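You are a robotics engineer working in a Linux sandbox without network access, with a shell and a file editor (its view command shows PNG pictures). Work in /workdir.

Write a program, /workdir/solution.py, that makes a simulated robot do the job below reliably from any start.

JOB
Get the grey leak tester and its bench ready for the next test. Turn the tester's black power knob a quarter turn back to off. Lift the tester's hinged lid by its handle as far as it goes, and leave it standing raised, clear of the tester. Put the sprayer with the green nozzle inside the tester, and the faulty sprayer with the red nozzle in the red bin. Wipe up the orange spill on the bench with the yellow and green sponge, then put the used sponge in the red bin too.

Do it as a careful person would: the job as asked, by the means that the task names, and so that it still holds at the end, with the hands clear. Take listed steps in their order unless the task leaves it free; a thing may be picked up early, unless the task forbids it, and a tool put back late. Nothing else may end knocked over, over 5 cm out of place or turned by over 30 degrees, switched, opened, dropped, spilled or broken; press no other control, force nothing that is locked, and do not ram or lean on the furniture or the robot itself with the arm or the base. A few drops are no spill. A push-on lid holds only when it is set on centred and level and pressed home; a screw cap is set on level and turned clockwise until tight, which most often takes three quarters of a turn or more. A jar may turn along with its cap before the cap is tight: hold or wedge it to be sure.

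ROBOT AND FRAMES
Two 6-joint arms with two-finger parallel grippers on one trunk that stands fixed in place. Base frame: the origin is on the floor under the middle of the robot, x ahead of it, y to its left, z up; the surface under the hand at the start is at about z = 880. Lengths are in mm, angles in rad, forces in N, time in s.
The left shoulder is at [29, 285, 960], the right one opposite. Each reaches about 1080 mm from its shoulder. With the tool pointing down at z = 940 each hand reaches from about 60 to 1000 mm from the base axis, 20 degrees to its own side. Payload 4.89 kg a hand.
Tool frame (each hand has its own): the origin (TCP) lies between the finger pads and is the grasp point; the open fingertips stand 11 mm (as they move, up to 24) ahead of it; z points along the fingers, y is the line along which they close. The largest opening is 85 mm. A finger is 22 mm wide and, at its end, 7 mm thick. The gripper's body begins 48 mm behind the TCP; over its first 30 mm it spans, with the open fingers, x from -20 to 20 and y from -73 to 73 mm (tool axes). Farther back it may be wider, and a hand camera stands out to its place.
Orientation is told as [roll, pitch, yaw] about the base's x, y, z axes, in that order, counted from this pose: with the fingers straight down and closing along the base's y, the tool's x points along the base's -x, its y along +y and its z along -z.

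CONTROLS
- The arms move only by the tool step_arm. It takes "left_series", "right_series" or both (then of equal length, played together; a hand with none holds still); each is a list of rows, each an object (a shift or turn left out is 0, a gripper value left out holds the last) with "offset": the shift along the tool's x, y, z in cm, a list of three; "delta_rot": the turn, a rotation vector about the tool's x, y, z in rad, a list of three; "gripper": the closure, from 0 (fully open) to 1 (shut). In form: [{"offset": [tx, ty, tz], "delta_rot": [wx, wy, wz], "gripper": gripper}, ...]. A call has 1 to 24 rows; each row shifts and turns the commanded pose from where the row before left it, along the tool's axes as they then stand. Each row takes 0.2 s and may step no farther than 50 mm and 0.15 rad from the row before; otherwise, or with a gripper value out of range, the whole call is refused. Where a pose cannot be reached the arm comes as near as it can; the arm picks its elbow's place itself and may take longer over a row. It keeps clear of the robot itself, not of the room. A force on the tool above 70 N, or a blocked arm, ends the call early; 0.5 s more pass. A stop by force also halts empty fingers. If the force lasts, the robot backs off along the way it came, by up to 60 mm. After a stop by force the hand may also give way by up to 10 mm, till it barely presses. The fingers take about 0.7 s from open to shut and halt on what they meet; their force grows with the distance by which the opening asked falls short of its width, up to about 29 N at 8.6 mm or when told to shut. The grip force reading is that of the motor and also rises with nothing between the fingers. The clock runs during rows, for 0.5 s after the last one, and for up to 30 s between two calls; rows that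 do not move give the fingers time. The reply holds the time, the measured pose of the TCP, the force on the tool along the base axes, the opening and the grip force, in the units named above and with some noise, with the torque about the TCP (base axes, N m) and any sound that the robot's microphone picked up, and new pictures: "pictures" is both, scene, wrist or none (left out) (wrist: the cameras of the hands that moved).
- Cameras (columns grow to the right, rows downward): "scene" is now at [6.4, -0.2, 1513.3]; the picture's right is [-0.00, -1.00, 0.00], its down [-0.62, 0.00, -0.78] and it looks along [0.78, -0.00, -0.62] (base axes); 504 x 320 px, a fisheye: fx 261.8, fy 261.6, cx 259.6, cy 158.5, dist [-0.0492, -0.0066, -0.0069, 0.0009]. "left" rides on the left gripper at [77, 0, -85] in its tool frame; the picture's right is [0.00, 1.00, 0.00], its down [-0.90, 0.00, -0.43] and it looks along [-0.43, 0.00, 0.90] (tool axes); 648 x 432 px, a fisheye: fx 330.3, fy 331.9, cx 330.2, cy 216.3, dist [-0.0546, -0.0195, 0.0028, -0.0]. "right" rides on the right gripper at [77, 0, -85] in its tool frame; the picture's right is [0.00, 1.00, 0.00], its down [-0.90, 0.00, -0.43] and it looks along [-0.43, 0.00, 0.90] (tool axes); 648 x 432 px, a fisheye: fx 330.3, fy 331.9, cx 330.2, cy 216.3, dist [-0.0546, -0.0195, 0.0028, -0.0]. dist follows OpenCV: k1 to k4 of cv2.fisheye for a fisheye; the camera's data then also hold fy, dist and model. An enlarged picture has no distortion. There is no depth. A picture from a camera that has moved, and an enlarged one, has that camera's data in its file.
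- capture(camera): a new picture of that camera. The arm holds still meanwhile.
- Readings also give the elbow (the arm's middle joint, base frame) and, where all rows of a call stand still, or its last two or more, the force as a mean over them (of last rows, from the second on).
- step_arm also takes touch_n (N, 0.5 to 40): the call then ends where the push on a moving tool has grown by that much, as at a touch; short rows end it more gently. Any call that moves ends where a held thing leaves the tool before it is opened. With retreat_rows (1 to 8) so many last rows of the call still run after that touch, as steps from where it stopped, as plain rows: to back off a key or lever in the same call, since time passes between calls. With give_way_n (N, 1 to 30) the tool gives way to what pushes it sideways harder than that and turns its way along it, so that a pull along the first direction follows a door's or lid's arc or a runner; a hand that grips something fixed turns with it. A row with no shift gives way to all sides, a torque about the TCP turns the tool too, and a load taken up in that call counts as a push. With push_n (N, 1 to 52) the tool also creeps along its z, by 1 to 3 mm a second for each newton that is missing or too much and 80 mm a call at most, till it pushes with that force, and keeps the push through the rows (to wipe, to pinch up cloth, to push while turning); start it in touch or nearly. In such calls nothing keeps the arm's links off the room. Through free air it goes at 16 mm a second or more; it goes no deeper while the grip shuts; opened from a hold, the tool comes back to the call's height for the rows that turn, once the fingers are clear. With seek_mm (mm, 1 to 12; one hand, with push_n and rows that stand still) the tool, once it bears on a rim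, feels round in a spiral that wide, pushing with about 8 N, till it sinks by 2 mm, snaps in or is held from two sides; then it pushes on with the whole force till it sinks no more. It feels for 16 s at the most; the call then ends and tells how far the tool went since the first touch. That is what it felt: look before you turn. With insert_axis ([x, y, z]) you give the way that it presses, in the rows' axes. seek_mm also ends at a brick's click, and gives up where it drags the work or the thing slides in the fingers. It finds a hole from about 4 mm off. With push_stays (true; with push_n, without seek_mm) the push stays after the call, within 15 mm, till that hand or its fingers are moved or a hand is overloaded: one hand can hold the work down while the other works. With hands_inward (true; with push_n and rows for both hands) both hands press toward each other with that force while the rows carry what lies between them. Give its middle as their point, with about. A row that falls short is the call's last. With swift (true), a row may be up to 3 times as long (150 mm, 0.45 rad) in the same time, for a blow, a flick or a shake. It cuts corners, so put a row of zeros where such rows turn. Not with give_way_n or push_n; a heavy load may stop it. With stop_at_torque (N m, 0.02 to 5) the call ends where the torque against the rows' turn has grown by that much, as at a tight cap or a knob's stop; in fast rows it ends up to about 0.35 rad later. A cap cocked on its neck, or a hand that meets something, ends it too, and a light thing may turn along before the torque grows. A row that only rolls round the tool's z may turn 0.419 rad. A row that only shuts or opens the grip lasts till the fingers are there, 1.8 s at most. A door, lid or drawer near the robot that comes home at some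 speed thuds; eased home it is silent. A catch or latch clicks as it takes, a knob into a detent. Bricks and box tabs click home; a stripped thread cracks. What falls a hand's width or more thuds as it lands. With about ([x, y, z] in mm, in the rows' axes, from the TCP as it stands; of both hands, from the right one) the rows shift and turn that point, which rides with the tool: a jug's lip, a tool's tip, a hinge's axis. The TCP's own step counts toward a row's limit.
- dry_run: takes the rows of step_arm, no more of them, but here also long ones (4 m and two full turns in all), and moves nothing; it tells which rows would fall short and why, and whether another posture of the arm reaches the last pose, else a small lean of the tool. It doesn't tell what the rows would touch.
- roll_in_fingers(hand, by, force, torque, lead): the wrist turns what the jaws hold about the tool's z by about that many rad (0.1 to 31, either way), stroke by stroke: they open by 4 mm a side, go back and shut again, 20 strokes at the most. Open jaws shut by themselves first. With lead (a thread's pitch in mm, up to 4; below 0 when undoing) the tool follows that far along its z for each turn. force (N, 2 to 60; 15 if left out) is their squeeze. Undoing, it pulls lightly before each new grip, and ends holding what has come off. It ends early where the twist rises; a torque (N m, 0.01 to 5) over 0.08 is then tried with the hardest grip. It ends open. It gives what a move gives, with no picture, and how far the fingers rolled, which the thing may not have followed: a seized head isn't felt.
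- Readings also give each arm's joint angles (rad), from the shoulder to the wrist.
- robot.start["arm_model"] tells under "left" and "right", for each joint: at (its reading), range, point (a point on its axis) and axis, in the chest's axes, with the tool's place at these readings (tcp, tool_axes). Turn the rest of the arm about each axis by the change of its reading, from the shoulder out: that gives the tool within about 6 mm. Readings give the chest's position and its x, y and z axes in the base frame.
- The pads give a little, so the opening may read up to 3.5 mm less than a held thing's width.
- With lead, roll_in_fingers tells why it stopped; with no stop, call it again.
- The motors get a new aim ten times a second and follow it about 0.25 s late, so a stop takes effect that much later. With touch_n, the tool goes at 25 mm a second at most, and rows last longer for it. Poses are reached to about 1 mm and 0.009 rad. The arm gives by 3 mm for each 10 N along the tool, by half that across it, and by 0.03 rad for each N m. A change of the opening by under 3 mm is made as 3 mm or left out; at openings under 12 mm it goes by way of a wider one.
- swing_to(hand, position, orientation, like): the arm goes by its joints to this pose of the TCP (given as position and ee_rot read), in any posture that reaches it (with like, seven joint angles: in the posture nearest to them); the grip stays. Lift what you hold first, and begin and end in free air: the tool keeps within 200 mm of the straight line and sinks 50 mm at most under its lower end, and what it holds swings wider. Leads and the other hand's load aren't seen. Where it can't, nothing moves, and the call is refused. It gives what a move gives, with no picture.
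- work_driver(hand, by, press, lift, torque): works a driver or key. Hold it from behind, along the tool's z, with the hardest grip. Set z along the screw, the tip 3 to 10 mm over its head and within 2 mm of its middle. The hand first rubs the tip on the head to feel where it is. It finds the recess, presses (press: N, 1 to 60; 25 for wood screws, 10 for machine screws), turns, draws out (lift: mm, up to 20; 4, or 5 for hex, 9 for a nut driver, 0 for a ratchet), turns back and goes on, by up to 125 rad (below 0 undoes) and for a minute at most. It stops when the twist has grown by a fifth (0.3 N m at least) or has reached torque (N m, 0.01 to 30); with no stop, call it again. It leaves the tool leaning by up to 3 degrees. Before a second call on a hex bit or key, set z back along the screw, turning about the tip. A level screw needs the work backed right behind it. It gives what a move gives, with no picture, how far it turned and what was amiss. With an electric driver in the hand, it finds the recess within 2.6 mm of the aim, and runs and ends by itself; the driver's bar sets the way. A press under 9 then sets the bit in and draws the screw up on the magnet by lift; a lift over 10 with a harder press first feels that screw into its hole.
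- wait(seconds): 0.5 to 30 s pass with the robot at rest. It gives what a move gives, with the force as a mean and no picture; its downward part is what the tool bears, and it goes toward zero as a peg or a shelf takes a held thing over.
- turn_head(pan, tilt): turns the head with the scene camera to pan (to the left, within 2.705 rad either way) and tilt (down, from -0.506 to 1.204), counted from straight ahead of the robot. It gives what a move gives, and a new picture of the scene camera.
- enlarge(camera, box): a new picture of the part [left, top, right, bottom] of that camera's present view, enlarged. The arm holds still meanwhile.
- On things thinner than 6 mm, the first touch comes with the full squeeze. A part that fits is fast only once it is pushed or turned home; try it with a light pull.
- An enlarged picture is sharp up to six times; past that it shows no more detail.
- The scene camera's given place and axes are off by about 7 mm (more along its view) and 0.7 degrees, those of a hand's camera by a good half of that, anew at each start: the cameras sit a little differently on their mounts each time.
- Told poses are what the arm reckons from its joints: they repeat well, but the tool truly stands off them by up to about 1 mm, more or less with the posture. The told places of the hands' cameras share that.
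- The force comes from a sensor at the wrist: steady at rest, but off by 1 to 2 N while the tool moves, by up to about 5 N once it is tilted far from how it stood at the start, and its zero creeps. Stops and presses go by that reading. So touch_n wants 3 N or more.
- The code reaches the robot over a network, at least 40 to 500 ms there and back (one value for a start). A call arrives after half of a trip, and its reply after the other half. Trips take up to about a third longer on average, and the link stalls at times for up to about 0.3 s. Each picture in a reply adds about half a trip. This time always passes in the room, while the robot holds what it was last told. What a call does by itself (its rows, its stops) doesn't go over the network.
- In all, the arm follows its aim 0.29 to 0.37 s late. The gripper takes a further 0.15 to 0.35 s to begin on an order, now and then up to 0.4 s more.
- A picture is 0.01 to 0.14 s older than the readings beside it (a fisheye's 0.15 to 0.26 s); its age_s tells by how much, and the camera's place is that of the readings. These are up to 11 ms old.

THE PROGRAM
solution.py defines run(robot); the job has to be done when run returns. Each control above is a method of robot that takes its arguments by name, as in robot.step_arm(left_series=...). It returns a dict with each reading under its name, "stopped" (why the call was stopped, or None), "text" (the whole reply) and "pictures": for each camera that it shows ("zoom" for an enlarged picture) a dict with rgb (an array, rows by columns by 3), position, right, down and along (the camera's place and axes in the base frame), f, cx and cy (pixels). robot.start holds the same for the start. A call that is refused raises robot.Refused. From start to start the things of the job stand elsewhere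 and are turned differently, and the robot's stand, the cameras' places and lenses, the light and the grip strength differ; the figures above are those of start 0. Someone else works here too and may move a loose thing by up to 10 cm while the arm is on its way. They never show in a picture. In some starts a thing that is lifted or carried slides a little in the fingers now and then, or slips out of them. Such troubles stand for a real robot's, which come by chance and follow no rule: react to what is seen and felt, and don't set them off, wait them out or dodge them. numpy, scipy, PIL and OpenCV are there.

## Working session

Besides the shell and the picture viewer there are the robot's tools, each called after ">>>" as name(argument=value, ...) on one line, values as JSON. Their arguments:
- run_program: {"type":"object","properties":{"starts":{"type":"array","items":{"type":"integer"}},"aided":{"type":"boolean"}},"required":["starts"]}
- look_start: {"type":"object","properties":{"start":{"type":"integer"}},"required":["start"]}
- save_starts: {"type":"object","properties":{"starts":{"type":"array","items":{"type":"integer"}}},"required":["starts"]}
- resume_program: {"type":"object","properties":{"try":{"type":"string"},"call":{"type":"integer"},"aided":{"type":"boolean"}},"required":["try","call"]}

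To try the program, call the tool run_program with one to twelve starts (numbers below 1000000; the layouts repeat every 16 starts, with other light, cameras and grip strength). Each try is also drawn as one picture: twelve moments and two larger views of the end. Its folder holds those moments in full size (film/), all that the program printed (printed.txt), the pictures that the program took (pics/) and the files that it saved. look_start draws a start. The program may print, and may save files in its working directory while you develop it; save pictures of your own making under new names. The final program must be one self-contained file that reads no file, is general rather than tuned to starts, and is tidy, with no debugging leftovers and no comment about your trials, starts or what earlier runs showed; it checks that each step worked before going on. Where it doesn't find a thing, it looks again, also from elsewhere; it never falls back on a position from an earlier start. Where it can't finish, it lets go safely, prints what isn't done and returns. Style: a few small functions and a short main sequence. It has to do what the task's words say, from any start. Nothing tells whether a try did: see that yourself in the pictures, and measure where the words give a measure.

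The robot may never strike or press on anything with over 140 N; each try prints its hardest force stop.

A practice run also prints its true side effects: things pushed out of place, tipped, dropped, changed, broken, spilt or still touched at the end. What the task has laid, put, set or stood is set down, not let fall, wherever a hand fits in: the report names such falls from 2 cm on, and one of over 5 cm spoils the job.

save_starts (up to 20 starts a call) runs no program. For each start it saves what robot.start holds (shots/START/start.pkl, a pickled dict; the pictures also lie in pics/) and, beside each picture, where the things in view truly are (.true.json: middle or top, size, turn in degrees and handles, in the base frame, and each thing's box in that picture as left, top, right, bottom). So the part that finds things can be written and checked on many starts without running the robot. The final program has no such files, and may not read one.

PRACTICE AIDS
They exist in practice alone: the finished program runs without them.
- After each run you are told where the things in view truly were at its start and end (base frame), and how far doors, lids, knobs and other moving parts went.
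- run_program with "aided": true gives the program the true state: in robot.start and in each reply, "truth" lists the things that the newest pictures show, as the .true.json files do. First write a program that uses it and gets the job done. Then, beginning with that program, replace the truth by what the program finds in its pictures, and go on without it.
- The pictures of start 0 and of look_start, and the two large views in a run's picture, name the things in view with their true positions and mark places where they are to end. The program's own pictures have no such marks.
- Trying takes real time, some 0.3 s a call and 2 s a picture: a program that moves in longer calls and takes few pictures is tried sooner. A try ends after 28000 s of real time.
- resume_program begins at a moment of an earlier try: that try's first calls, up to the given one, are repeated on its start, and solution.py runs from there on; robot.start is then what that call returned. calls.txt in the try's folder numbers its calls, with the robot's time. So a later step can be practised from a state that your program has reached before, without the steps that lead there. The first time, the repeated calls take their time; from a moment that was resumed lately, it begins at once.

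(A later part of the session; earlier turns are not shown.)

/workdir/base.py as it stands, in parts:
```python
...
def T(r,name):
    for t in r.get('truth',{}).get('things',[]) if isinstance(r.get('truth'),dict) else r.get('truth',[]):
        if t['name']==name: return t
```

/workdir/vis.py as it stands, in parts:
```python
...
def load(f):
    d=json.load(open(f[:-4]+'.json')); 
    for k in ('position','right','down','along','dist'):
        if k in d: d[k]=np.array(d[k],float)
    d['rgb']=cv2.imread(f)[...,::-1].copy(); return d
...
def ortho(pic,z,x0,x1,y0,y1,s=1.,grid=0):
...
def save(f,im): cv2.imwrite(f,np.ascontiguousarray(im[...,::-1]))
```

View /workdir/v/a.png

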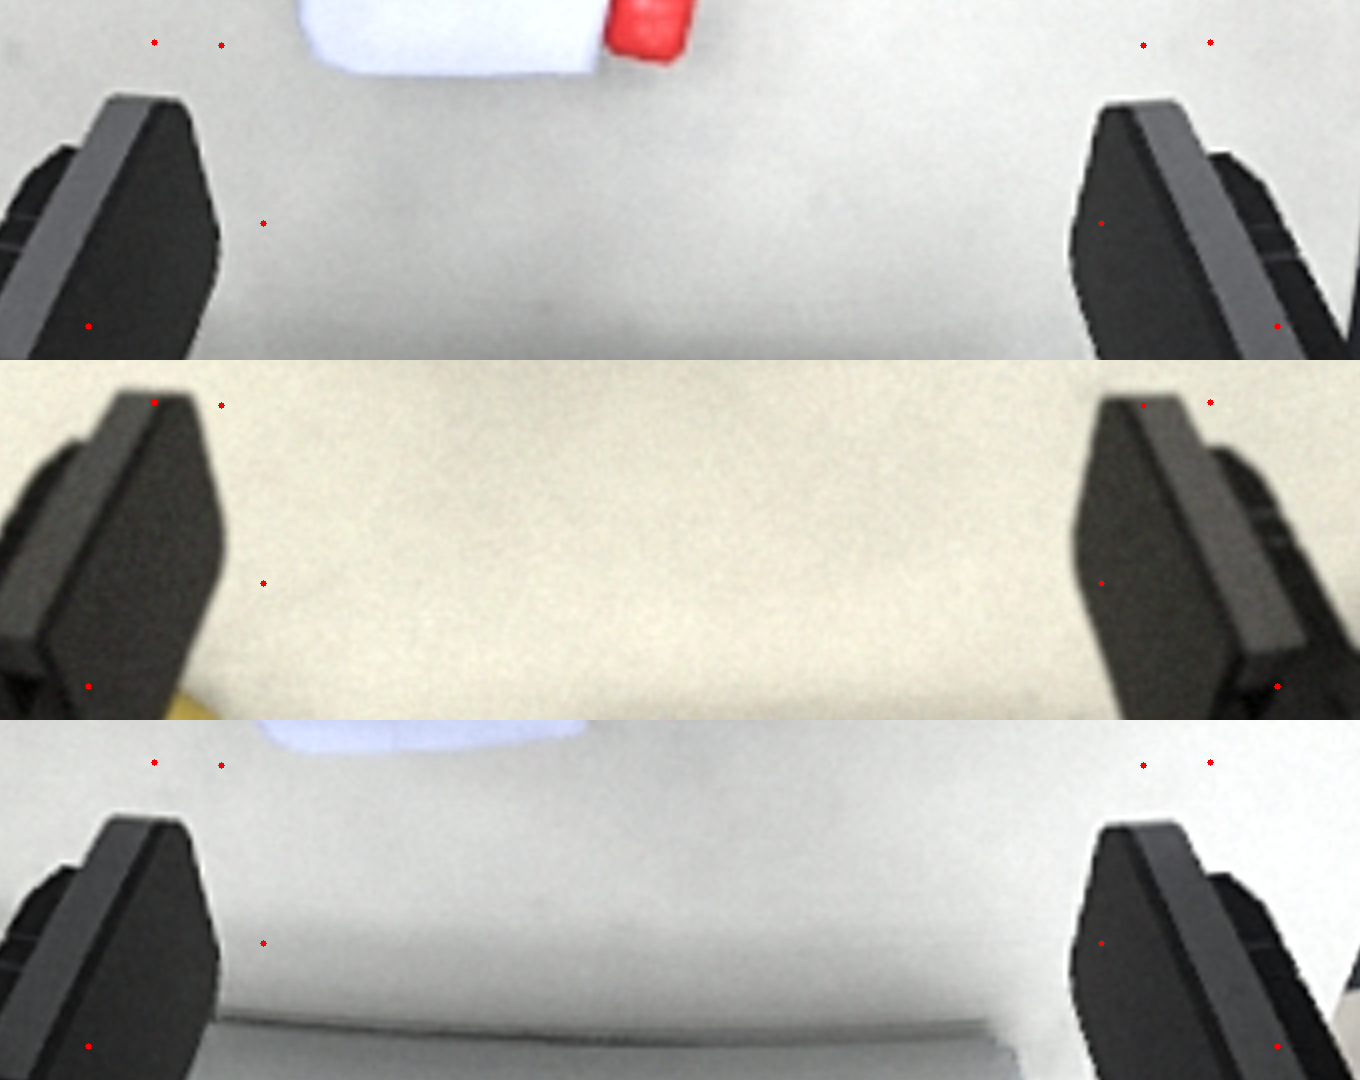

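```bash
cd /workdir; mkdir -p src; cat > src/a_core.py <<'E'
"""Gets the leak tester and its bench ready for the next test.

Lengths are in mm, angles in degrees, forces in N, all in the robot's base frame.
"""
from collections import namedtuple

import cv2
import numpy as np
from scipy.optimize import least_squares
from scipy.spatial.transform import Rotation

BENCH = 880.0
X, Y, Z = np.eye(3)
DOWN = np.diag([-1.0, 1.0, -1.0])


class Failed(Exception):
    """A step could not be done."""


class Slipped(Exception):
    """The held thing left the fingers."""


# ---------------------------------------------------------------- geometry

def turn(axis, degrees):
    return Rotation.from_rotvec(np.radians(degrees) * np.asarray(axis)).as_matrix()


def rotvec(matrix):
    return Rotation.from_matrix(matrix).as_rotvec(degrees=True)


def wrap(degrees, period=360):
    return (degrees + period / 2) % period - period / 2


def bearing(vector):
    return np.degrees(np.arctan2(vector[1], vector[0]))


def norm(vector):
    return float(np.linalg.norm(vector))


def at_height(point, z):
    return np.array([point[0], point[1], z], float)


def upright(yaw):
    """Tool axes with the fingers straight down."""
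    return turn(Z, yaw) @ DOWN


def tip_ahead(opening):
    """How far the fingertips stand ahead of the TCP at this opening."""
    return float(np.interp(opening, [0, 35, 55, 70, 85], [24, 23, 20, 16.5, 11]))


# ---------------------------------------------------------------- arms

class Hand:
    """One arm with its gripper and camera. Keeps track of the commanded pose."""

    def __init__(self, robot, side):
        self.robot, self.side, self.reply = robot, side, robot.start
        self.sign = 1 if side == 'left' else -1
        self.shoulder = np.add(robot.start['chest position'], robot.start['arm_model'][side]['point'][0])
        self.position, self.axes = self.measured()
        self.camera_shift = np.zeros(3)
        self.calibrated = False

    def read(self, name):
        return np.array(self.reply[f'{self.side}_{name}'], float)

    def measured(self):
        return self.read('position'), Rotation.from_euler('xyz', self.read('ee_rot')).as_matrix() @ DOWN

    def heading(self, point):
        """Direction of the arm's plane when the wrist is over this point."""
        arm = point[:2] - self.shoulder[:2]
        return bearing(arm) + self.sign * np.degrees(np.arcsin(min(1, 127 / norm(arm))))

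    def reaches(self, position, axes):
        """Whether the elbow is still bent a little in this pose."""
        wrist = position - 242 * axes[:, 2]
        across = turn(Z, self.heading(wrist)) @ Y
        link = np.cross(across, axes[:, 2])
        arm = wrist + 100 * link / norm(link) - self.shoulder
        return norm(arm - across * (arm @ across)) < 806

    def _unwound(self, position, axes):
        """A pose as position, lean and a yaw that lies within the wrist's range."""
        lean = np.cross(-Z, axes[:, 2])
        lean *= np.degrees(np.arccos(np.clip(-axes[2, 2], -1, 1))) / max(norm(lean), 1e-9)
        heading = self.heading(position)
        yaw = heading + wrap(bearing(-(turn(lean, -1) @ axes)[:, 0]) - heading)
        return np.r_[position, lean, yaw]

    def _rows(self, poses, step, swing):
        """Rows that lead through the poses, each with the pose where it ends."""
        position, axes, rows = self.position, self.axes, []
        for goal, goal_axes in poses:
            start, end = self._unwound(position, axes), self._unwound(np.asarray(goal, float), goal_axes)
            way = end - start
            count = max(1, int(np.ceil(max(norm(way[:3]) / step, (norm(way[3:6]) + abs(way[6])) / swing))))
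            for pose in np.linspace(start, end, count + 1)[1:]:
                next_axes = turn(pose[3:6], 1) @ upright(pose[6])
                row = {'offset': (axes.T @ (pose[:3] - position) / 10).tolist(),
                       'delta_rot': np.radians(rotvec(axes.T @ next_axes)).tolist()}
                position, axes = pose[:3], next_axes
                rows.append((row, position, axes))
        return rows

    def _play(self, rows, **options):
        self.reply = self.robot.step_arm(**{f'{self.side}_series': rows}, **options)
        return self.reply['stopped']

    def move(self, *poses, step=40, swing=8, opening=None, **options):
        """Goes through (position, axes) poses. Returns why it stopped short, or None."""
        rows = self._rows(poses, step, swing)
        for first in range(0, len(rows), 24):
            part = rows[first:first + 24]
            if opening is not None:
                part[0][0]['gripper'] = 1 - opening / 85
            stopped = self._play([row for row, _, _ in part], **options)
            _, self.position, self.axes = part[-1]
            if stopped or norm(self.read('position') - self.position) > 8:
                self.position, self.axes = self.measured()
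                if 'left the tool' in (stopped or ''):
                    raise Slipped
                return stopped or 'out of reach'
        return None

    def go(self, *poses, **options):
        """A move through free air, which has to arrive."""
        stopped = self.move(*poses, **options)
        if stopped == 'out of reach':
            stopped = self.move(poses[-1], **options)
        if stopped:
            raise Failed(f'the {self.side} arm did not get through ({stopped})')

    def shift(self, offset, **options):
        return self.move((self.position + offset, self.axes), **options)

    def grip(self, opening):
        """Drives the fingers to an opening and returns the one they reach."""
        self._play([{'gripper': 1 - opening / 85}])
        return float(self.read('grip_width'))

    def force(self):
        """The mean force on the tool at rest."""
        self.reply = self.robot.wait(seconds=0.5)
        return self.read('wrist_force')

    def look(self, point=None, radius=0):
        """A picture from rest: the whole view, or enlarged round a point."""
        self.force()
        if point is None:
            picture = self.robot.capture(camera=self.side)['pictures'][self.side]
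        else:
            picture = self.robot.enlarge(camera=self.side, box=self._box(point, radius))['pictures']['zoom']
        return dict(picture, position=picture['position'] + self.axes @ self.camera_shift)

    def camera(self):
        """The hand camera's data at the commanded pose."""
        start = self.robot.start
        camera = dict(start['pictures'][self.side])
        start_axes = Rotation.from_euler('xyz', start[f'{self.side}_ee_rot']).as_matrix() @ DOWN
        turned = self.axes @ start_axes.T
        camera['position'] = self.position + turned @ (camera['position'] - start[f'{self.side}_position'])
        camera.update({name: turned @ camera[name] for name in ('right', 'down', 'along')})
        return camera

    def _box(self, point, radius):
        camera = self.camera()
        rows, columns = camera['rgb'].shape[:2]
        half = min(camera['f'] * np.arctan(radius / norm(point - camera['position'])), rows / 2 - 1)
        middle = np.clip(project(camera, point), half, [columns - 1 - half, rows - 1 - half])
        return [int(value) for value in np.r_[middle - half, middle + half]]

    def calibrate(self):
        """Corrects the camera's place by where it sees the open fingertips against the bench."""
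        if self.calibrated:
            return
        picture, (position, axes) = self.look(), self.measured()
        corners = np.array([[11, -46, 11], [11, 46, 11], [-11, -42.6, 11], [-11, 42.6, 11]])

        def predicted(shift):
            pixels = project(picture, position + (corners - shift) @ axes.T)
            return np.r_[pixels[:2, 1], pixels[2:, 0]]

        tips = project(picture, position + corners[:2] @ axes.T)
        edges = [fingertip_edges(picture['rgb'], tip, inward) for tip, inward in zip(tips, (1, -1))]
        seen = np.array(edges).T.ravel()
        fit = least_squares(lambda shift: np.r_[predicted(shift) - seen, 0.05 * shift], np.zeros(3))
        debug('calibrate', self.side, fit.x.round(2), fit.fun[:4].round(2))
        if norm(fit.fun[:4]) < 4 and norm(fit.x) < 15:
            self.camera_shift, self.calibrated = fit.x, True


# ---------------------------------------------------------------- vision

def project(picture, points):
    """Pixels at which a camera sees points."""
    offsets = np.asarray(points, float) - picture['position']
    x, y, z = (offsets @ picture[name] for name in ('right', 'down', 'along'))
    if picture.get('model') == 'fisheye':
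        radius = np.hypot(x, y) + 1e-9
        angle = np.arctan2(radius, z)
        scale = angle * np.polyval([*picture['dist'][::-1], 1], angle ** 2) / radius
    else:
        scale = 1 / np.maximum(z, 1e-3)
    return np.stack([picture['cx'] + picture['f'] * x * scale,
                     picture['cy'] + picture.get('fy', picture['f']) * y * scale], -1)


def fingertip_edges(rgb, tip, inward):
    """Top row and innermost column of the dark fingertip near the pixel `tip`."""
    zoom, left, top = 4, int(tip[0]) - 45 + 5 * inward, int(tip[1]) - 35
    window = rgb[top:top + 105, left:left + 90].max(2).astype(np.float32)
    window = cv2.resize(cv2.GaussianBlur(window, (0, 0), 0.7), None, fx=zoom, fy=zoom, interpolation=cv2.INTER_CUBIC)
    dark = window < np.percentile(window, [15, 80]).mean() + 10
    _, labels, stats, _ = cv2.connectedComponentsWithStats(dark.astype(np.uint8))
    rows, columns = np.nonzero(labels == 1 + np.argmax(stats[1:, cv2.CC_STAT_AREA]))
    inner = columns.max() + 1 if inward > 0 else columns.min()
    return top + rows.min() / zoom - 0.5, left + inner / zoom - 0.5
E
cat > src/dbg.py <<'E'


def debug(*a):
    print(*a)
E
cat > t_cal.py <<'E'
import sys; exec(open('src/a_core.py').read()); exec(open('src/dbg.py').read())
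import vis
def toolpose(p):
    C=np.array([p['right'],p['down'],p['along']]).T
    a=np.radians(25.5); c=np.array([[0,1,0],[-np.cos(a),0,-np.sin(a)],[-np.sin(a),0,np.cos(a)]]).T
    R=C@c.T; return p['position']-R@[77.1,0,-84.6],R
class H(Hand):
    def __init__(s,p): s.p=p; s.side='x'; s.calibrated=False
    def look(s): return s.p
    def measured(s): return toolpose(s.p)
if __name__=='__main__':
  for f in ['runs/007_start0/pics/003_left.png','runs/007_start0/pics/013_right.png','runs/007_start0/pics/016_right.png','runs/002_start0/pics/008_left.png']:
    h=H(vis.load(f)); h.calibrate()
  h=H(vis.load('runs/007_start0/pics/003_left.png')); h.calibrate()
  z=vis.load('runs/007_start0/pics/004_zoom.png'); z['position']=z['position']+toolpose(z)[1]@h.camera_shift
  l4=vis.load('runs/002_start0/pics/004_left.png'); l4['position']=l4['position']+toolpose(l4)[1]@h.camera_shift
  a=vis.ortho(z,894,385,470,215,325,8,10); b=vis.ortho(l4,936,555,640,230,360,8,10)
  vis.save('v/a.png',np.hstack([a,b]))
E
python3 t_cal.py
```

```text
calibrate x [2.77 4.12 4.25] [ 0.12 -0.13 -0.   -0.01]
calibrate x [-1.74  3.68  0.07] [ 0.1  -0.09 -0.   -0.  ]
calibrate x [  3.51   9.57 -20.79] [-16.65  16.1    0.5    0.36]
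calibrate x [ 22.07  -5.7  -22.26] [ 1.29 -1.32 -0.13 -0.  ]
calibrate x [2.77 4.12 4.25] [ 0.12 -0.13 -0.   -0.01]
```

View /workdir/v/a.png

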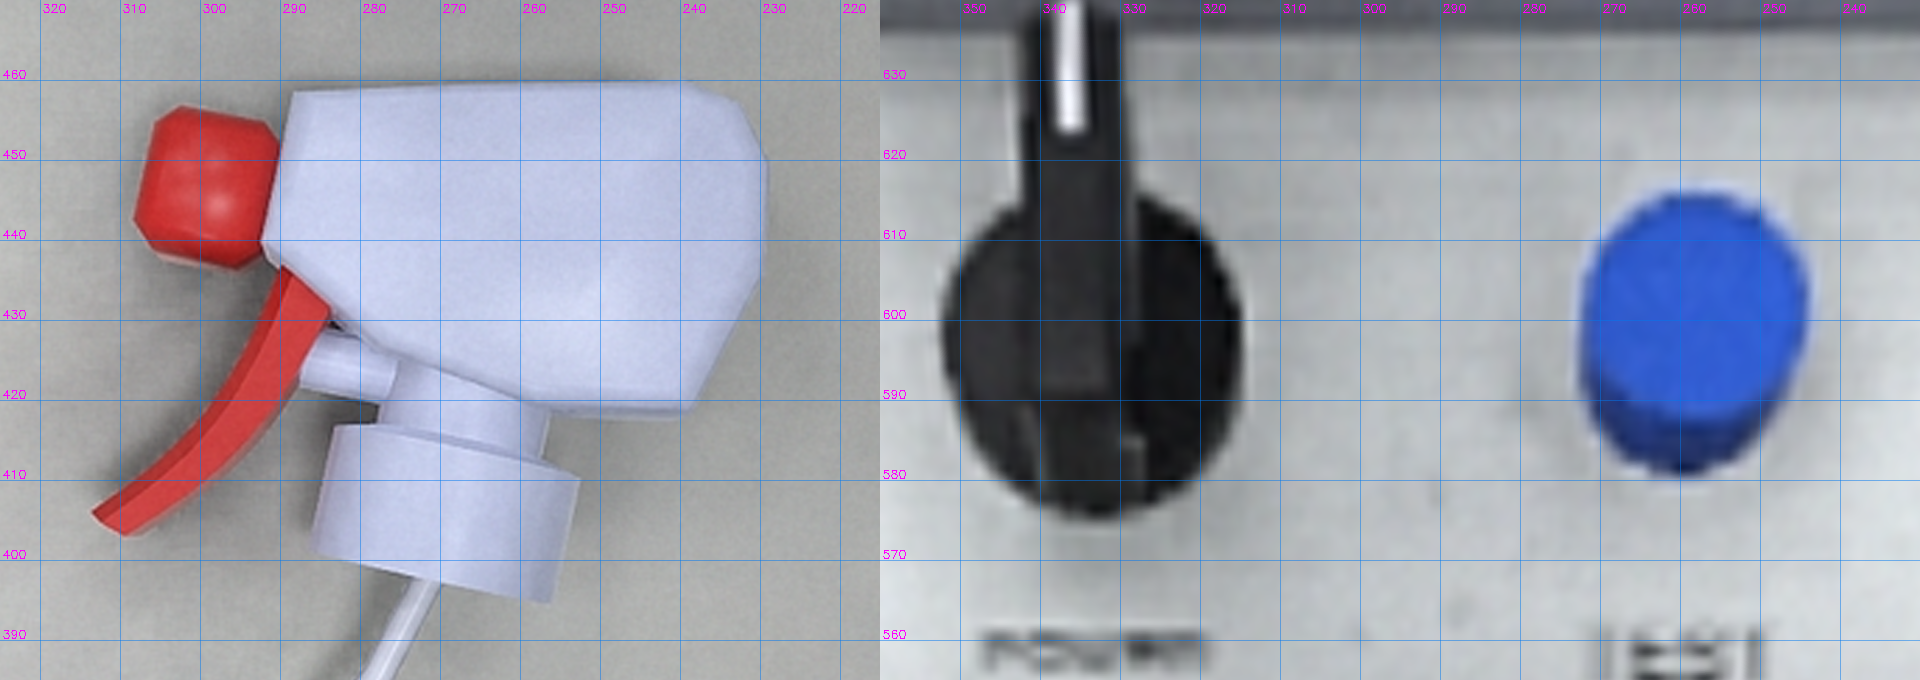

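```bash
cd /workdir; python3 - <<'E'
s=open('src/a_core.py').read()
s=s.replace("if norm(fit.fun[:4]) < 4 and norm(fit.x) < 15:","if norm(fit.fun[:4]) < 2.5 and norm(fit.x) < 14:")
open('src/a_core.py','w').write(s)
E
cat > src/b_vision.py <<'E'


class TopView:
    """A picture laid flat onto a level plane and sorted by colour."""

    def __init__(self, picture, middle, half, cell):
        self.eye, self.cell = picture['position'], cell
        self.corner = np.asarray(middle, float) - [half, half, 0]
        steps = np.arange(int(2 * half / cell)) * cell
        self.points = self.corner + np.stack([*np.meshgrid(steps, steps), np.zeros((len(steps),) * 2)], -1)
        pixels = project(picture, self.points).astype(np.float32)
        rgb = cv2.GaussianBlur(picture['rgb'].astype(np.float32), (0, 0), 0.7) / bench_colour(picture['rgb'])
        rgb = cv2.remap(rgb, pixels[..., 0], pixels[..., 1], cv2.INTER_LINEAR)
        hue, saturation, value = cv2.split(cv2.cvtColor(rgb, cv2.COLOR_RGB2HSV))

        def tint(low, high, least):
            return ((hue - low) % 360 < high - low) & (saturation > least) & (value > 0.13)

        self.masks = {'red': tint(-22, 14, 0.36), 'orange': tint(16, 41, 0.22), 'green': tint(90, 168, 0.28),
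                      'sponge': tint(42, 168, 0.28), 'blue': tint(205, 250, 0.42)}
        coloured = np.any(list(self.masks.values()), 0)
        self.masks['pale'] = tint(200, 285, 0.05) & ~coloured & (value > 0.55)
        self.masks['black'] = (value < 0.36) & (value > 0) & ~coloured
        self.in_picture = value > 0
        self.open = self.in_picture & ~self.masks['black']

    def blobs(self, colour, least, most=np.inf):
        """The points of each patch of a colour whose area lies in a range, largest first."""
        mask = self.masks[colour].astype(np.uint8)
        mask = cv2.morphologyEx(mask, cv2.MORPH_CLOSE, np.ones((int(4 / self.cell) | 1,) * 2))
        _, labels, stats, _ = cv2.connectedComponentsWithStats(mask)
        areas = stats[1:, cv2.CC_STAT_AREA] * self.cell ** 2
        return [self.points[labels == 1 + index] for index in np.argsort(-areas) if least < areas[index] < most]

    def flatten(self, points):
        """Where points appear on the plane."""
        rays = points - self.eye
        return self.eye + rays * ((self.corner[2] - self.eye[2]) / rays[:, 2:])

    def overlap(self, parts, place):
        """How well the outlines of convex coloured parts match the picture, from 0 to 1."""
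        scores = []
        for colour, solids in parts.items():
            outlines = [(self.flatten(place.carry(solid)) - self.corner)[:, :2] / self.cell for solid in solids]
            outlines = [cv2.convexHull(np.int32(16 * outline)) for outline in outlines]
            zones = np.zeros(self.open.shape, np.uint8)
            cv2.polylines(zones, outlines, True, 2, int(14 / self.cell), shift=4)
            for outline in outlines:
                cv2.fillConvexPoly(zones, outline, 1, shift=4)
            _, inside, around = np.bincount(zones[self.masks[colour]], minlength=3)
            whole = np.count_nonzero(zones == 1)
            seen = np.count_nonzero((zones == 1) & (self.open | self.masks[colour]))
            scores.append(2 * inside / (max(seen, 0.6 * whole) + inside + around + 1))
        return float(np.mean(scores))


def bench_colour(rgb):
    """The colour of the light grey bench top, which fills much of every picture."""
    pixels = rgb[::4, ::4].reshape(-1, 3).astype(np.float32)
    pixels = pixels[pixels.min(1) > 0.7 * pixels.max(1)]
    level = pixels.sum(1)
    low, high = np.percentile(level, [55, 90])
    return np.median(pixels[(level >= low) & (level <= high)], 0)


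class Place(namedtuple('Place', 'x y z yaw side', defaults=[1])):
    """Where a thing lies. `side` is -1 for a thing that lies on its other side."""

    @property
    def point(self):
        return np.array(self[:3], float)

    def carry(self, points):
        """From the thing's own frame to the base frame."""
        return (np.asarray(points, float) * [1, self.side, 1]) @ turn(Z, self.yaw).T + self.point

    def same_as(self, other, period=360):
        return norm(self.point - other.point) < 4 and abs(wrap(self.yaw - other.yaw, period)) < 5


def prism(outline, low, high):
    return np.array([[x, y, z] for x, y in outline for z in (low, high)], float)


def rounded(length, width, radius, x=0.0, y=0.0):
    """Outline of a rectangle with round corners."""
    angles = np.radians(np.arange(7.5, 360, 15))
    circle = np.c_[np.cos(angles), np.sin(angles)]
    return np.sign(circle) * (np.array([length, width]) / 2 - radius) + radius * circle + [x, y]


def disc(radius, x=0.0, y=0.0):
    return rounded(2 * radius, 2 * radius, radius, x, y)


# A thing is known by its convex parts, listed by colour. The first colour is searched for in patches
# with an area in `patch`. `period` is the turn after which the thing looks the same.
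Thing = namedtuple('Thing', 'name parts patch radius period sides least_match')


def sprayer(colour):
    """A sprayer on its side, from the middle of its collar: x to the top of the head, y to the nozzle."""
    nozzle = prism([(50, 32), (49, 22), (46, 20), (33, 22), (31, 25), (32, 35), (36, 38), (48, 36)], 9, 20)
    trigger = [prism([(30, 19), (25, 14), (10, 23), (13, 27)], 10, 18),
               prism([(13, 27), (10, 23), (-3, 39), (0, 43)], 9, 18)]
    head = prism([(52, 18), (53, -30), (50, -37), (44, -40), (28, -39), (14, -31), (13, -14), (20, 7), (33, 22)], 5, 24)
    collar = np.array([turn(Z, -12) @ [x, y, z] for y, z in disc(15.5, 0, 15.5) for x in (-8, 8)])
    neck = prism([(13, -13), (19, 6), (10, 8), (6, -12)], 10, 20)
    return Thing(f'sprayer with the {colour} nozzle', {colour: [nozzle, *trigger], 'pale': [head, collar, neck]},
                 (120, 2200), 75, 360, (1, -1), 0.55)


# The tester's frame has its origin on the bench under the blue button, with x toward the hinge.
KNOB_PARTS = [prism(disc(19), 51, 57), prism(rounded(38, 12, 1), 57, 83)]
KNOB_AT = np.array([0, 75, 0])
TESTER = Thing('tester', {'blue': [prism(disc(14), 51, 61)], 'green': [prism(disc(8, 0, -103), 51, 58)],
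                          'black': [part + KNOB_AT for part in KNOB_PARTS]}, (300, 1800), 140, 360, (1,), 0.55)
KNOB = Thing('power knob', {'black': KNOB_PARTS}, (700, 4000), 50, 180, (1,), 0.7)
GREEN_SPRAYER, RED_SPRAYER = sprayer('green'), sprayer('red')
BIN = Thing('red bin', {'red': [np.vstack([prism(rounded(240, 150, 22), 77, 80), prism(rounded(228, 134, 18), 1, 3)])]},
            (12000, 120000), 190, 180, (1,), 0.8)
SPONGE = Thing('sponge', {'sponge': [prism(rounded(90, 60, 7), 1, 30)]}, (3000, 14000), 90, 180, (1,), 0.82)


def refine(view, thing, place):
    """Pattern search for the best match near a place."""
    match = view.overlap(thing.parts, place)
    pivot = np.vstack([solid.mean(0) for solids in thing.parts.values() for solid in solids]).mean(0) * [1, 1, 0]
    step = 8 * view.cell
    while step > 0.3 * view.cell:
        trials = []
        for way in (step, -step):
            turned = place._replace(yaw=place.yaw + way * 120 / thing.radius)
            x, y, _ = turned.point + place.carry(pivot) - turned.carry(pivot)
            trials += [place._replace(x=place.x + way), place._replace(y=place.y + way), turned._replace(x=x, y=y)]
        best = max((view.overlap(thing.parts, trial), trial) for trial in trials)
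        if best[0] > match:
            match, place = best
        else:
            step /= 2
    return match, place


def detect(picture, thing, middle=(650, -50, BENCH), half=650):
    """The place of a thing that rests at the height of `middle`, within `half` of it, or None."""
    colour, solids = next(iter(thing.parts.items()))
    key = np.vstack([solid.mean(0) for solid in solids]).mean(0)
    found = []
    for blob in TopView(picture, middle + key * Z, half, max(1, half / 330)).blobs(colour, *thing.patch)[:8]:
        x, y, _ = blob.mean(0)
        view = TopView(picture, blob.mean(0), 1.2 * thing.radius, thing.radius / 110)
        trials = [Place(0, 0, 0, yaw, side) for yaw in range(-90, thing.period - 90, 10) for side in thing.sides]
        trials = [Place(*([x, y, middle[2]] - trial.carry(key * [1, 1, 0])), *trial[3:]) for trial in trials]
        found.append(refine(view, thing, max(trials, key=lambda trial: view.overlap(thing.parts, trial))))
    match, place = max(found, default=(0, None))
    debug('detect', thing.name, [round(m, 2) for m, _ in found], place and np.round(place, 1).tolist())
    return place._replace(yaw=wrap(place.yaw, thing.period)) if match > thing.least_match else None
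E
cat > t_det.py <<'E'
import sys,pickle,json,time
for f in ('a_core','dbg','b_vision'): exec(open(f'src/{f}.py').read())
last=[None]
def debug(*a): last[0]=a
for s in sys.argv[1:]:
    d=pickle.load(open(f'shots/{s}/start.pkl','rb')); th={}
    for c in ['left','right','scene']:
        for t in json.load(open(f'shots/{s}/pics/000_{c}.true.json'))['things']: th[t['name']]=t
    k=np.array(th['tester power switch']['pivot']); o=k-[598,335,931]
    c=np.array(th['sponge']['corners']); e=max([c[1]-c[0],c[2]-c[1]],key=norm)
    tr={'tester':(o+[598,260,0],0),'sprayer with the red nozzle':(o+[406,270,0],0),'sprayer with the green nozzle':(o+[458,5,0],-5),'red bin':(o+[835,-150,0],0),'sponge':(c.mean(0),bearing(e))}
    out=f'{s:>3} '
    for thing,cam in ((TESTER,'left'),(GREEN_SPRAYER,'left'),(RED_SPRAYER,'right'),(BIN,'right'),(SPONGE,'right')):
        t0=time.time(); p=detect(d['pictures'][cam],thing); q,yaw=tr[thing.name]; m=sorted(last[0][2])[::-1][:2]
        out+=f'| {m} '+('None' if p is None else f'{p.x-q[0]:.0f} {p.y-q[1]:.0f} {wrap(p.yaw-yaw,thing.period):.0f}{"M" if p.side<0 else ""}')+f' {time.time()-t0:.1f}s '
    print(out)
E
python3 t_det.py $(seq 0 15)
```

```text
  0 | [0.74, 0.42] 6 -7 -1 0.4s | [0.76, 0.42] 6 -8 -0 0.3s | [0.77, 0.65] -3 -4 1 0.3s | [0.99] -2 -3 0 0.1s | [0.87] -7 3 5 0.1s 
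  1 | [0.66] 1 -4 -1 0.2s | [0.87, 0.13] 1 -2 0 0.3s | [0.77, 0.65] -4 -13 2 0.3s | [0.99] -4 -13 0 0.1s | [0.98] -7 -8 0 0.1s 
  2 | [0.72] -6 -1 -2 0.2s | [0.52, 0.44] None 0.3s | [0.54] None 0.2s | [0.99] 4 -5 0 0.1s | [0.97] 2 -4 1 0.1s 
  3 | [0.6] 9 -7 -1 0.2s | [0.6] 52 -14 173M 0.2s | [0.75, 0.64] -3 -13 2 0.3s | [0.99] -1 -8 0 0.1s | [0.94, 0.89] -5 -9 -3 0.2s 
  4 | [0.62] 2 -5 0 0.2s | [0.55] 41 -14 167M 0.2s | [0.76, 0.65] -4 -9 3 0.3s | [0.99] -8 -0 0 0.2s | [0.95] -6 5 -5 0.1s 
  5 | [0.57] -0 2 -1 0.2s | [0.53] None 0.2s | [0.57, 0.46] -7 -1 -1 0.3s | [0.98] 6 -5 1 0.1s | [0.99] -2 -5 1 0.1s 
  6 | [0.62, 0.49] -2 2 0 0.4s | [0.88] 2 -1 2 0.2s | [0.82, 0.7] -5 4 1 0.3s | [0.98] 8 1 0 0.1s | [0.98] -0 -0 -0 0.1s 
  7 | [0.65, 0.41] 3 -1 -1 0.2s | [0.88] -0 -2 -1 0.2s | [0.75, 0.66] -5 3 2 0.3s | [0.99] -2 2 0 0.1s | [0.98, 0.81] -7 4 -0 0.2s 
  8 | [0.57, 0.54] -2 -1 -2 0.2s | [0.78] -2 -4 -1 0.2s | [0.8, 0.69] 1 5 2 0.3s | [0.97] 10 0 0 0.1s | [0.99, 0.92] -2 -0 0 0.3s 
  9 | [0.63] 4 2 1 0.2s | [0.82] 3 -3 1 0.2s | [0.75, 0.65] -8 -4 5 0.3s | [0.99] -5 -1 0 0.1s | [0.98, 0.91] -7 -0 1 0.2s 
 10 | [0.57] 5 -5 -1 0.2s | [0.53] None 0.2s | [0.52] None 0.2s | [0.99] -2 -2 1 0.2s | [0.98] -5 -1 1 0.1s 
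 11 | [0.54] None 0.2s | [0.41] None 0.2s | [0.63, 0.54] -7 -2 -2 0.3s | [0.99] -2 -5 0 0.1s | [0.98, 0.93] -7 -2 -0 0.2s 
 12 | [0.57] 3 -5 -3 0.2s | [0.47] None 0.2s | [0.72] 4 2 1 0.2s | [0.99] 6 1 0 0.1s | [0.76] None 0.1s 
 13 | [0.65, 0.47] 1 -6 0 0.3s | [0.58, 0.43] 40 -16 167M 0.3s | [0.77, 0.67] -6 1 1 0.3s | [0.98] 1 -2 0 0.1s | [0.98, 0.79] -5 -2 -0 0.2s 
 14 | [0.6] -6 2 -3 0.2s | [0.62] 38 -5 168M 0.2s | [0.8, 0.67] -4 -0 1 0.3s | [0.99] -1 -1 1 0.1s | [0.98] -7 2 -0 0.2s 
 15 | [0.64] 3 -0 -2 0.2s | [0.89, 0.16] 3 -1 2 0.3s | [0.73] 3 -6 6 0.2s | [0.99] 2 -1 0 0.1s | [0.97, 0.85] -1 -0 -1 0.2s 
```

```bash
cd /workdir && ls -la . src && cat src/a_core.py
```

```text
.:
total 88
drwxr-xr-x  8 agent agent 4096 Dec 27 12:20 .
drwxr-xr-x 22 root  root  4096 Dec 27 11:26 ..
-rw-r--r--  1 agent agent 2110 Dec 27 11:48 base.py
-rw-r--r--  1 agent agent 1005 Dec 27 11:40 e1.py
-rw-r--r--  1 agent agent 1870 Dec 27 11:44 e2.py
-rw-r--r--  1 agent agent  680 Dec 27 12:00 e3.py
-rw-r--r--  1 agent agent 1505 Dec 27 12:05 e4.py
-rw-r--r--  1 agent agent 2847 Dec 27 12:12 fit.py
-rw-r--r--  1 agent agent 2337 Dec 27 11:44 kin.py
-rwxr-xr-x  1 agent agent   44 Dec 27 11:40 mk.sh
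drwxr-xr-x  2 agent agent 4096 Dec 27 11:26 pics
drwxr-xr-x  8 agent agent 4096 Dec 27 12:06 runs
drwxr-xr-x 18 agent agent 4096 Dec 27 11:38 shots
-rw-r--r--  1 agent agent  543 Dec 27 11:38 show_truth.py
-rw-r--r--  1 agent agent 3615 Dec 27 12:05 solution.py
drwxr-xr-x  2 agent agent 4096 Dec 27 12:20 src
drwxr-xr-x  3 agent agent 4096 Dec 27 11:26 start0
-rw-r--r--  1 agent agent 1092 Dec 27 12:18 t_cal.py
-rw-r--r--  1 agent agent 1131 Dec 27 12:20 t_det.py
-rw-r--r--  1 agent agent  657 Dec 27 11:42 tile.py
drwxr-xr-x  2 agent agent 4096 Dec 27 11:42 v
-rw-r--r--  1 agent agent 2166 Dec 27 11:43 vis.py

src:
total 36
drwxr-xr-x 2 agent agent 4096 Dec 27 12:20 .
drwxr-xr-x 8 agent agent 4096 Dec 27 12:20 ..
-rw-r--r-- 1 agent agent 9674 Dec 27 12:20 a_core.py
-rw-r--r-- 1 agent agent 8420 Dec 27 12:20 b_vision.py
-rw-r--r-- 1 agent agent   31 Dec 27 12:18 dbg.py
"""Gets the leak tester and its bench ready for the next test.

Lengths are in mm, angles in degrees, forces in N, all in the robot's base frame.
"""
from collections import namedtuple

import cv2
import numpy as np
from scipy.optimize import least_squares
from scipy.spatial.transform import Rotation

BENCH = 880.0
X, Y, Z = np.eye(3)
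DOWN = np.diag([-1.0, 1.0, -1.0])


class Failed(Exception):
    """A step could not be done."""


class Slipped(Exception):
    """The held thing left the fingers."""


# ---------------------------------------------------------------- geometry

def turn(axis, degrees):
    return Rotation.from_rotvec(np.radians(degrees) * np.asarray(axis)).as_matrix()


def rotvec(matrix):
    return Rotation.from_matrix(matrix).as_rotvec(degrees=True)


def wrap(degrees, period=360):
    return (degrees + period / 2) % period - period / 2


def bearing(vector):
    return np.degrees(np.arctan2(vector[1], vector[0]))


def norm(vector):
    return float(np.linalg.norm(vector))


def at_height(point, z):
    return np.array([point[0], point[1], z], float)


def upright(yaw):
    """Tool axes with the fingers straight down."""
    return turn(Z, yaw) @ DOWN


def tip_ahead(opening):
    """How far the fingertips stand ahead of the TCP at this opening."""
    return float(np.interp(opening, [0, 35, 55, 70, 85], [24, 23, 20, 16.5, 11]))


# ---------------------------------------------------------------- arms

class Hand:
    """One arm with its gripper and camera. Keeps track of the commanded pose."""

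    def __init__(self, robot, side):
        self.robot, self.side, self.reply = robot, side, robot.start
        self.sign = 1 if side == 'left' else -1
        self.shoulder = np.add(robot.start['chest position'], robot.start['arm_model'][side]['point'][0])
        self.position, self.axes = self.measured()
        self.camera_shift = np.zeros(3)
        self.calibrated = False

    def read(self, name):
        return np.array(self.reply[f'{self.side}_{name}'], float)

    def measured(self):
        return self.read('position'), Rotation.from_euler('xyz', self.read('ee_rot')).as_matrix() @ DOWN

    def heading(self, point):
        """Direction of the arm's plane when the wrist is over this point."""
        arm = point[:2] - self.shoulder[:2]
        return bearing(arm) + self.sign * np.degrees(np.arcsin(min(1, 127 / norm(arm))))

    def reaches(self, position, axes):
        """Whether the elbow is still bent a little in this pose."""
        wrist = position - 242 * axes[:, 2]
        across = turn(Z, self.heading(wrist)) @ Y
        link = np.cross(across, axes[:, 2])
        arm = wrist + 100 * link / norm(link) - self.shoulder
        return norm(arm - across * (arm @ across)) < 806

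    def _unwound(self, position, axes):
        """A pose as position, lean and a yaw that lies within the wrist's range."""
        lean = np.cross(-Z, axes[:, 2])
        lean *= np.degrees(np.arccos(np.clip(-axes[2, 2], -1, 1))) / max(norm(lean), 1e-9)
        heading = self.heading(position)
        yaw = heading + wrap(bearing(-(turn(lean, -1) @ axes)[:, 0]) - heading)
        return np.r_[position, lean, yaw]

    def _rows(self, poses, step, swing):
        """Rows that lead through the poses, each with the pose where it ends."""
        position, axes, rows = self.position, self.axes, []
        for goal, goal_axes in poses:
            start, end = self._unwound(position, axes), self._unwound(np.asarray(goal, float), goal_axes)
            way = end - start
            count = max(1, int(np.ceil(max(norm(way[:3]) / step, (norm(way[3:6]) + abs(way[6])) / swing))))
            for pose in np.linspace(start, end, count + 1)[1:]:
                next_axes = turn(pose[3:6], 1) @ upright(pose[6])
                row = {'offset': (axes.T @ (pose[:3] - position) / 10).tolist(),
                       'delta_rot': np.radians(rotvec(axes.T @ next_axes)).tolist()}
                position, axes = pose[:3], next_axes
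                rows.append((row, position, axes))
        return rows

    def _play(self, rows, **options):
        self.reply = self.robot.step_arm(**{f'{self.side}_series': rows}, **options)
        return self.reply['stopped']

    def move(self, *poses, step=40, swing=8, opening=None, **options):
        """Goes through (position, axes) poses. Returns why it stopped short, or None."""
        rows = self._rows(poses, step, swing)
        for first in range(0, len(rows), 24):
            part = rows[first:first + 24]
            if opening is not None:
                part[0][0]['gripper'] = 1 - opening / 85
            stopped = self._play([row for row, _, _ in part], **options)
            _, self.position, self.axes = part[-1]
            if stopped or norm(self.read('position') - self.position) > 8:
                self.position, self.axes = self.measured()
                if 'left the tool' in (stopped or ''):
                    raise Slipped
                return stopped or 'out of reach'
        return None

    def go(self, *poses, **options):
        """A move through free air, which has to arrive."""
        stopped = self.move(*poses, **options)
        if stopped == 'out of reach':
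            stopped = self.move(poses[-1], **options)
        if stopped:
            raise Failed(f'the {self.side} arm did not get through ({stopped})')

    def shift(self, offset, **options):
        return self.move((self.position + offset, self.axes), **options)

    def grip(self, opening):
        """Drives the fingers to an opening and returns the one they reach."""
        self._play([{'gripper': 1 - opening / 85}])
        return float(self.read('grip_width'))

    def force(self):
        """The mean force on the tool at rest."""
        self.reply = self.robot.wait(seconds=0.5)
        return self.read('wrist_force')

    def look(self, point=None, radius=0):
        """A picture from rest: the whole view, or enlarged round a point."""
        self.force()
        if point is None:
            picture = self.robot.capture(camera=self.side)['pictures'][self.side]
        else:
            picture = self.robot.enlarge(camera=self.side, box=self._box(point, radius))['pictures']['zoom']
        return dict(picture, position=picture['position'] + self.axes @ self.camera_shift)

    def camera(self):
        """The hand camera's data at the commanded pose."""
        start = self.robot.start
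        camera = dict(start['pictures'][self.side])
        start_axes = Rotation.from_euler('xyz', start[f'{self.side}_ee_rot']).as_matrix() @ DOWN
        turned = self.axes @ start_axes.T
        camera['position'] = self.position + turned @ (camera['position'] - start[f'{self.side}_position'])
        camera.update({name: turned @ camera[name] for name in ('right', 'down', 'along')})
        return camera

    def _box(self, point, radius):
        camera = self.camera()
        rows, columns = camera['rgb'].shape[:2]
        half = min(camera['f'] * np.arctan(radius / norm(point - camera['position'])), rows / 2 - 1)
        middle = np.clip(project(camera, point), half, [columns - 1 - half, rows - 1 - half])
        return [int(value) for value in np.r_[middle - half, middle + half]]

    def calibrate(self):
        """Corrects the camera's place by where it sees the open fingertips against the bench."""
        if self.calibrated:
            return
        picture, (position, axes) = self.look(), self.measured()
        corners = np.array([[11, -46, 11], [11, 46, 11], [-11, -42.6, 11], [-11, 42.6, 11]])

        def predicted(shift):
            pixels = project(picture, position + (corners - shift) @ axes.T)
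            return np.r_[pixels[:2, 1], pixels[2:, 0]]

        tips = project(picture, position + corners[:2] @ axes.T)
        edges = [fingertip_edges(picture['rgb'], tip, inward) for tip, inward in zip(tips, (1, -1))]
        seen = np.array(edges).T.ravel()
        fit = least_squares(lambda shift: np.r_[predicted(shift) - seen, 0.05 * shift], np.zeros(3))
        debug('calibrate', self.side, fit.x.round(2), fit.fun[:4].round(2))
        if norm(fit.fun[:4]) < 2.5 and norm(fit.x) < 14:
            self.camera_shift, self.calibrated = fit.x, True


# ---------------------------------------------------------------- vision

def project(picture, points):
    """Pixels at which a camera sees points."""
    offsets = np.asarray(points, float) - picture['position']
    x, y, z = (offsets @ picture[name] for name in ('right', 'down', 'along'))
    if picture.get('model') == 'fisheye':
        radius = np.hypot(x, y) + 1e-9
        angle = np.arctan2(radius, z)
        scale = angle * np.polyval([*picture['dist'][::-1], 1], angle ** 2) / radius
    else:
        scale = 1 / np.maximum(z, 1e-3)
    return np.stack([picture['cx'] + picture['f'] * x * scale,
                     picture['cy'] + picture.get('fy', picture['f']) * y * scale], -1)


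def fingertip_edges(rgb, tip, inward):
    """Top row and innermost column of the dark fingertip near the pixel `tip`."""
    zoom, left, top = 4, int(tip[0]) - 45 + 5 * inward, int(tip[1]) - 35
    window = rgb[top:top + 105, left:left + 90].max(2).astype(np.float32)
    window = cv2.resize(cv2.GaussianBlur(window, (0, 0), 0.7), None, fx=zoom, fy=zoom, interpolation=cv2.INTER_CUBIC)
    dark = window < np.percentile(window, [15, 80]).mean() + 10
    _, labels, stats, _ = cv2.connectedComponentsWithStats(dark.astype(np.uint8))
    rows, columns = np.nonzero(labels == 1 + np.argmax(stats[1:, cv2.CC_STAT_AREA]))
    inner = columns.max() + 1 if inward > 0 else columns.min()
    return top + rows.min() / zoom - 0.5, left + inner / zoom - 0.5
```

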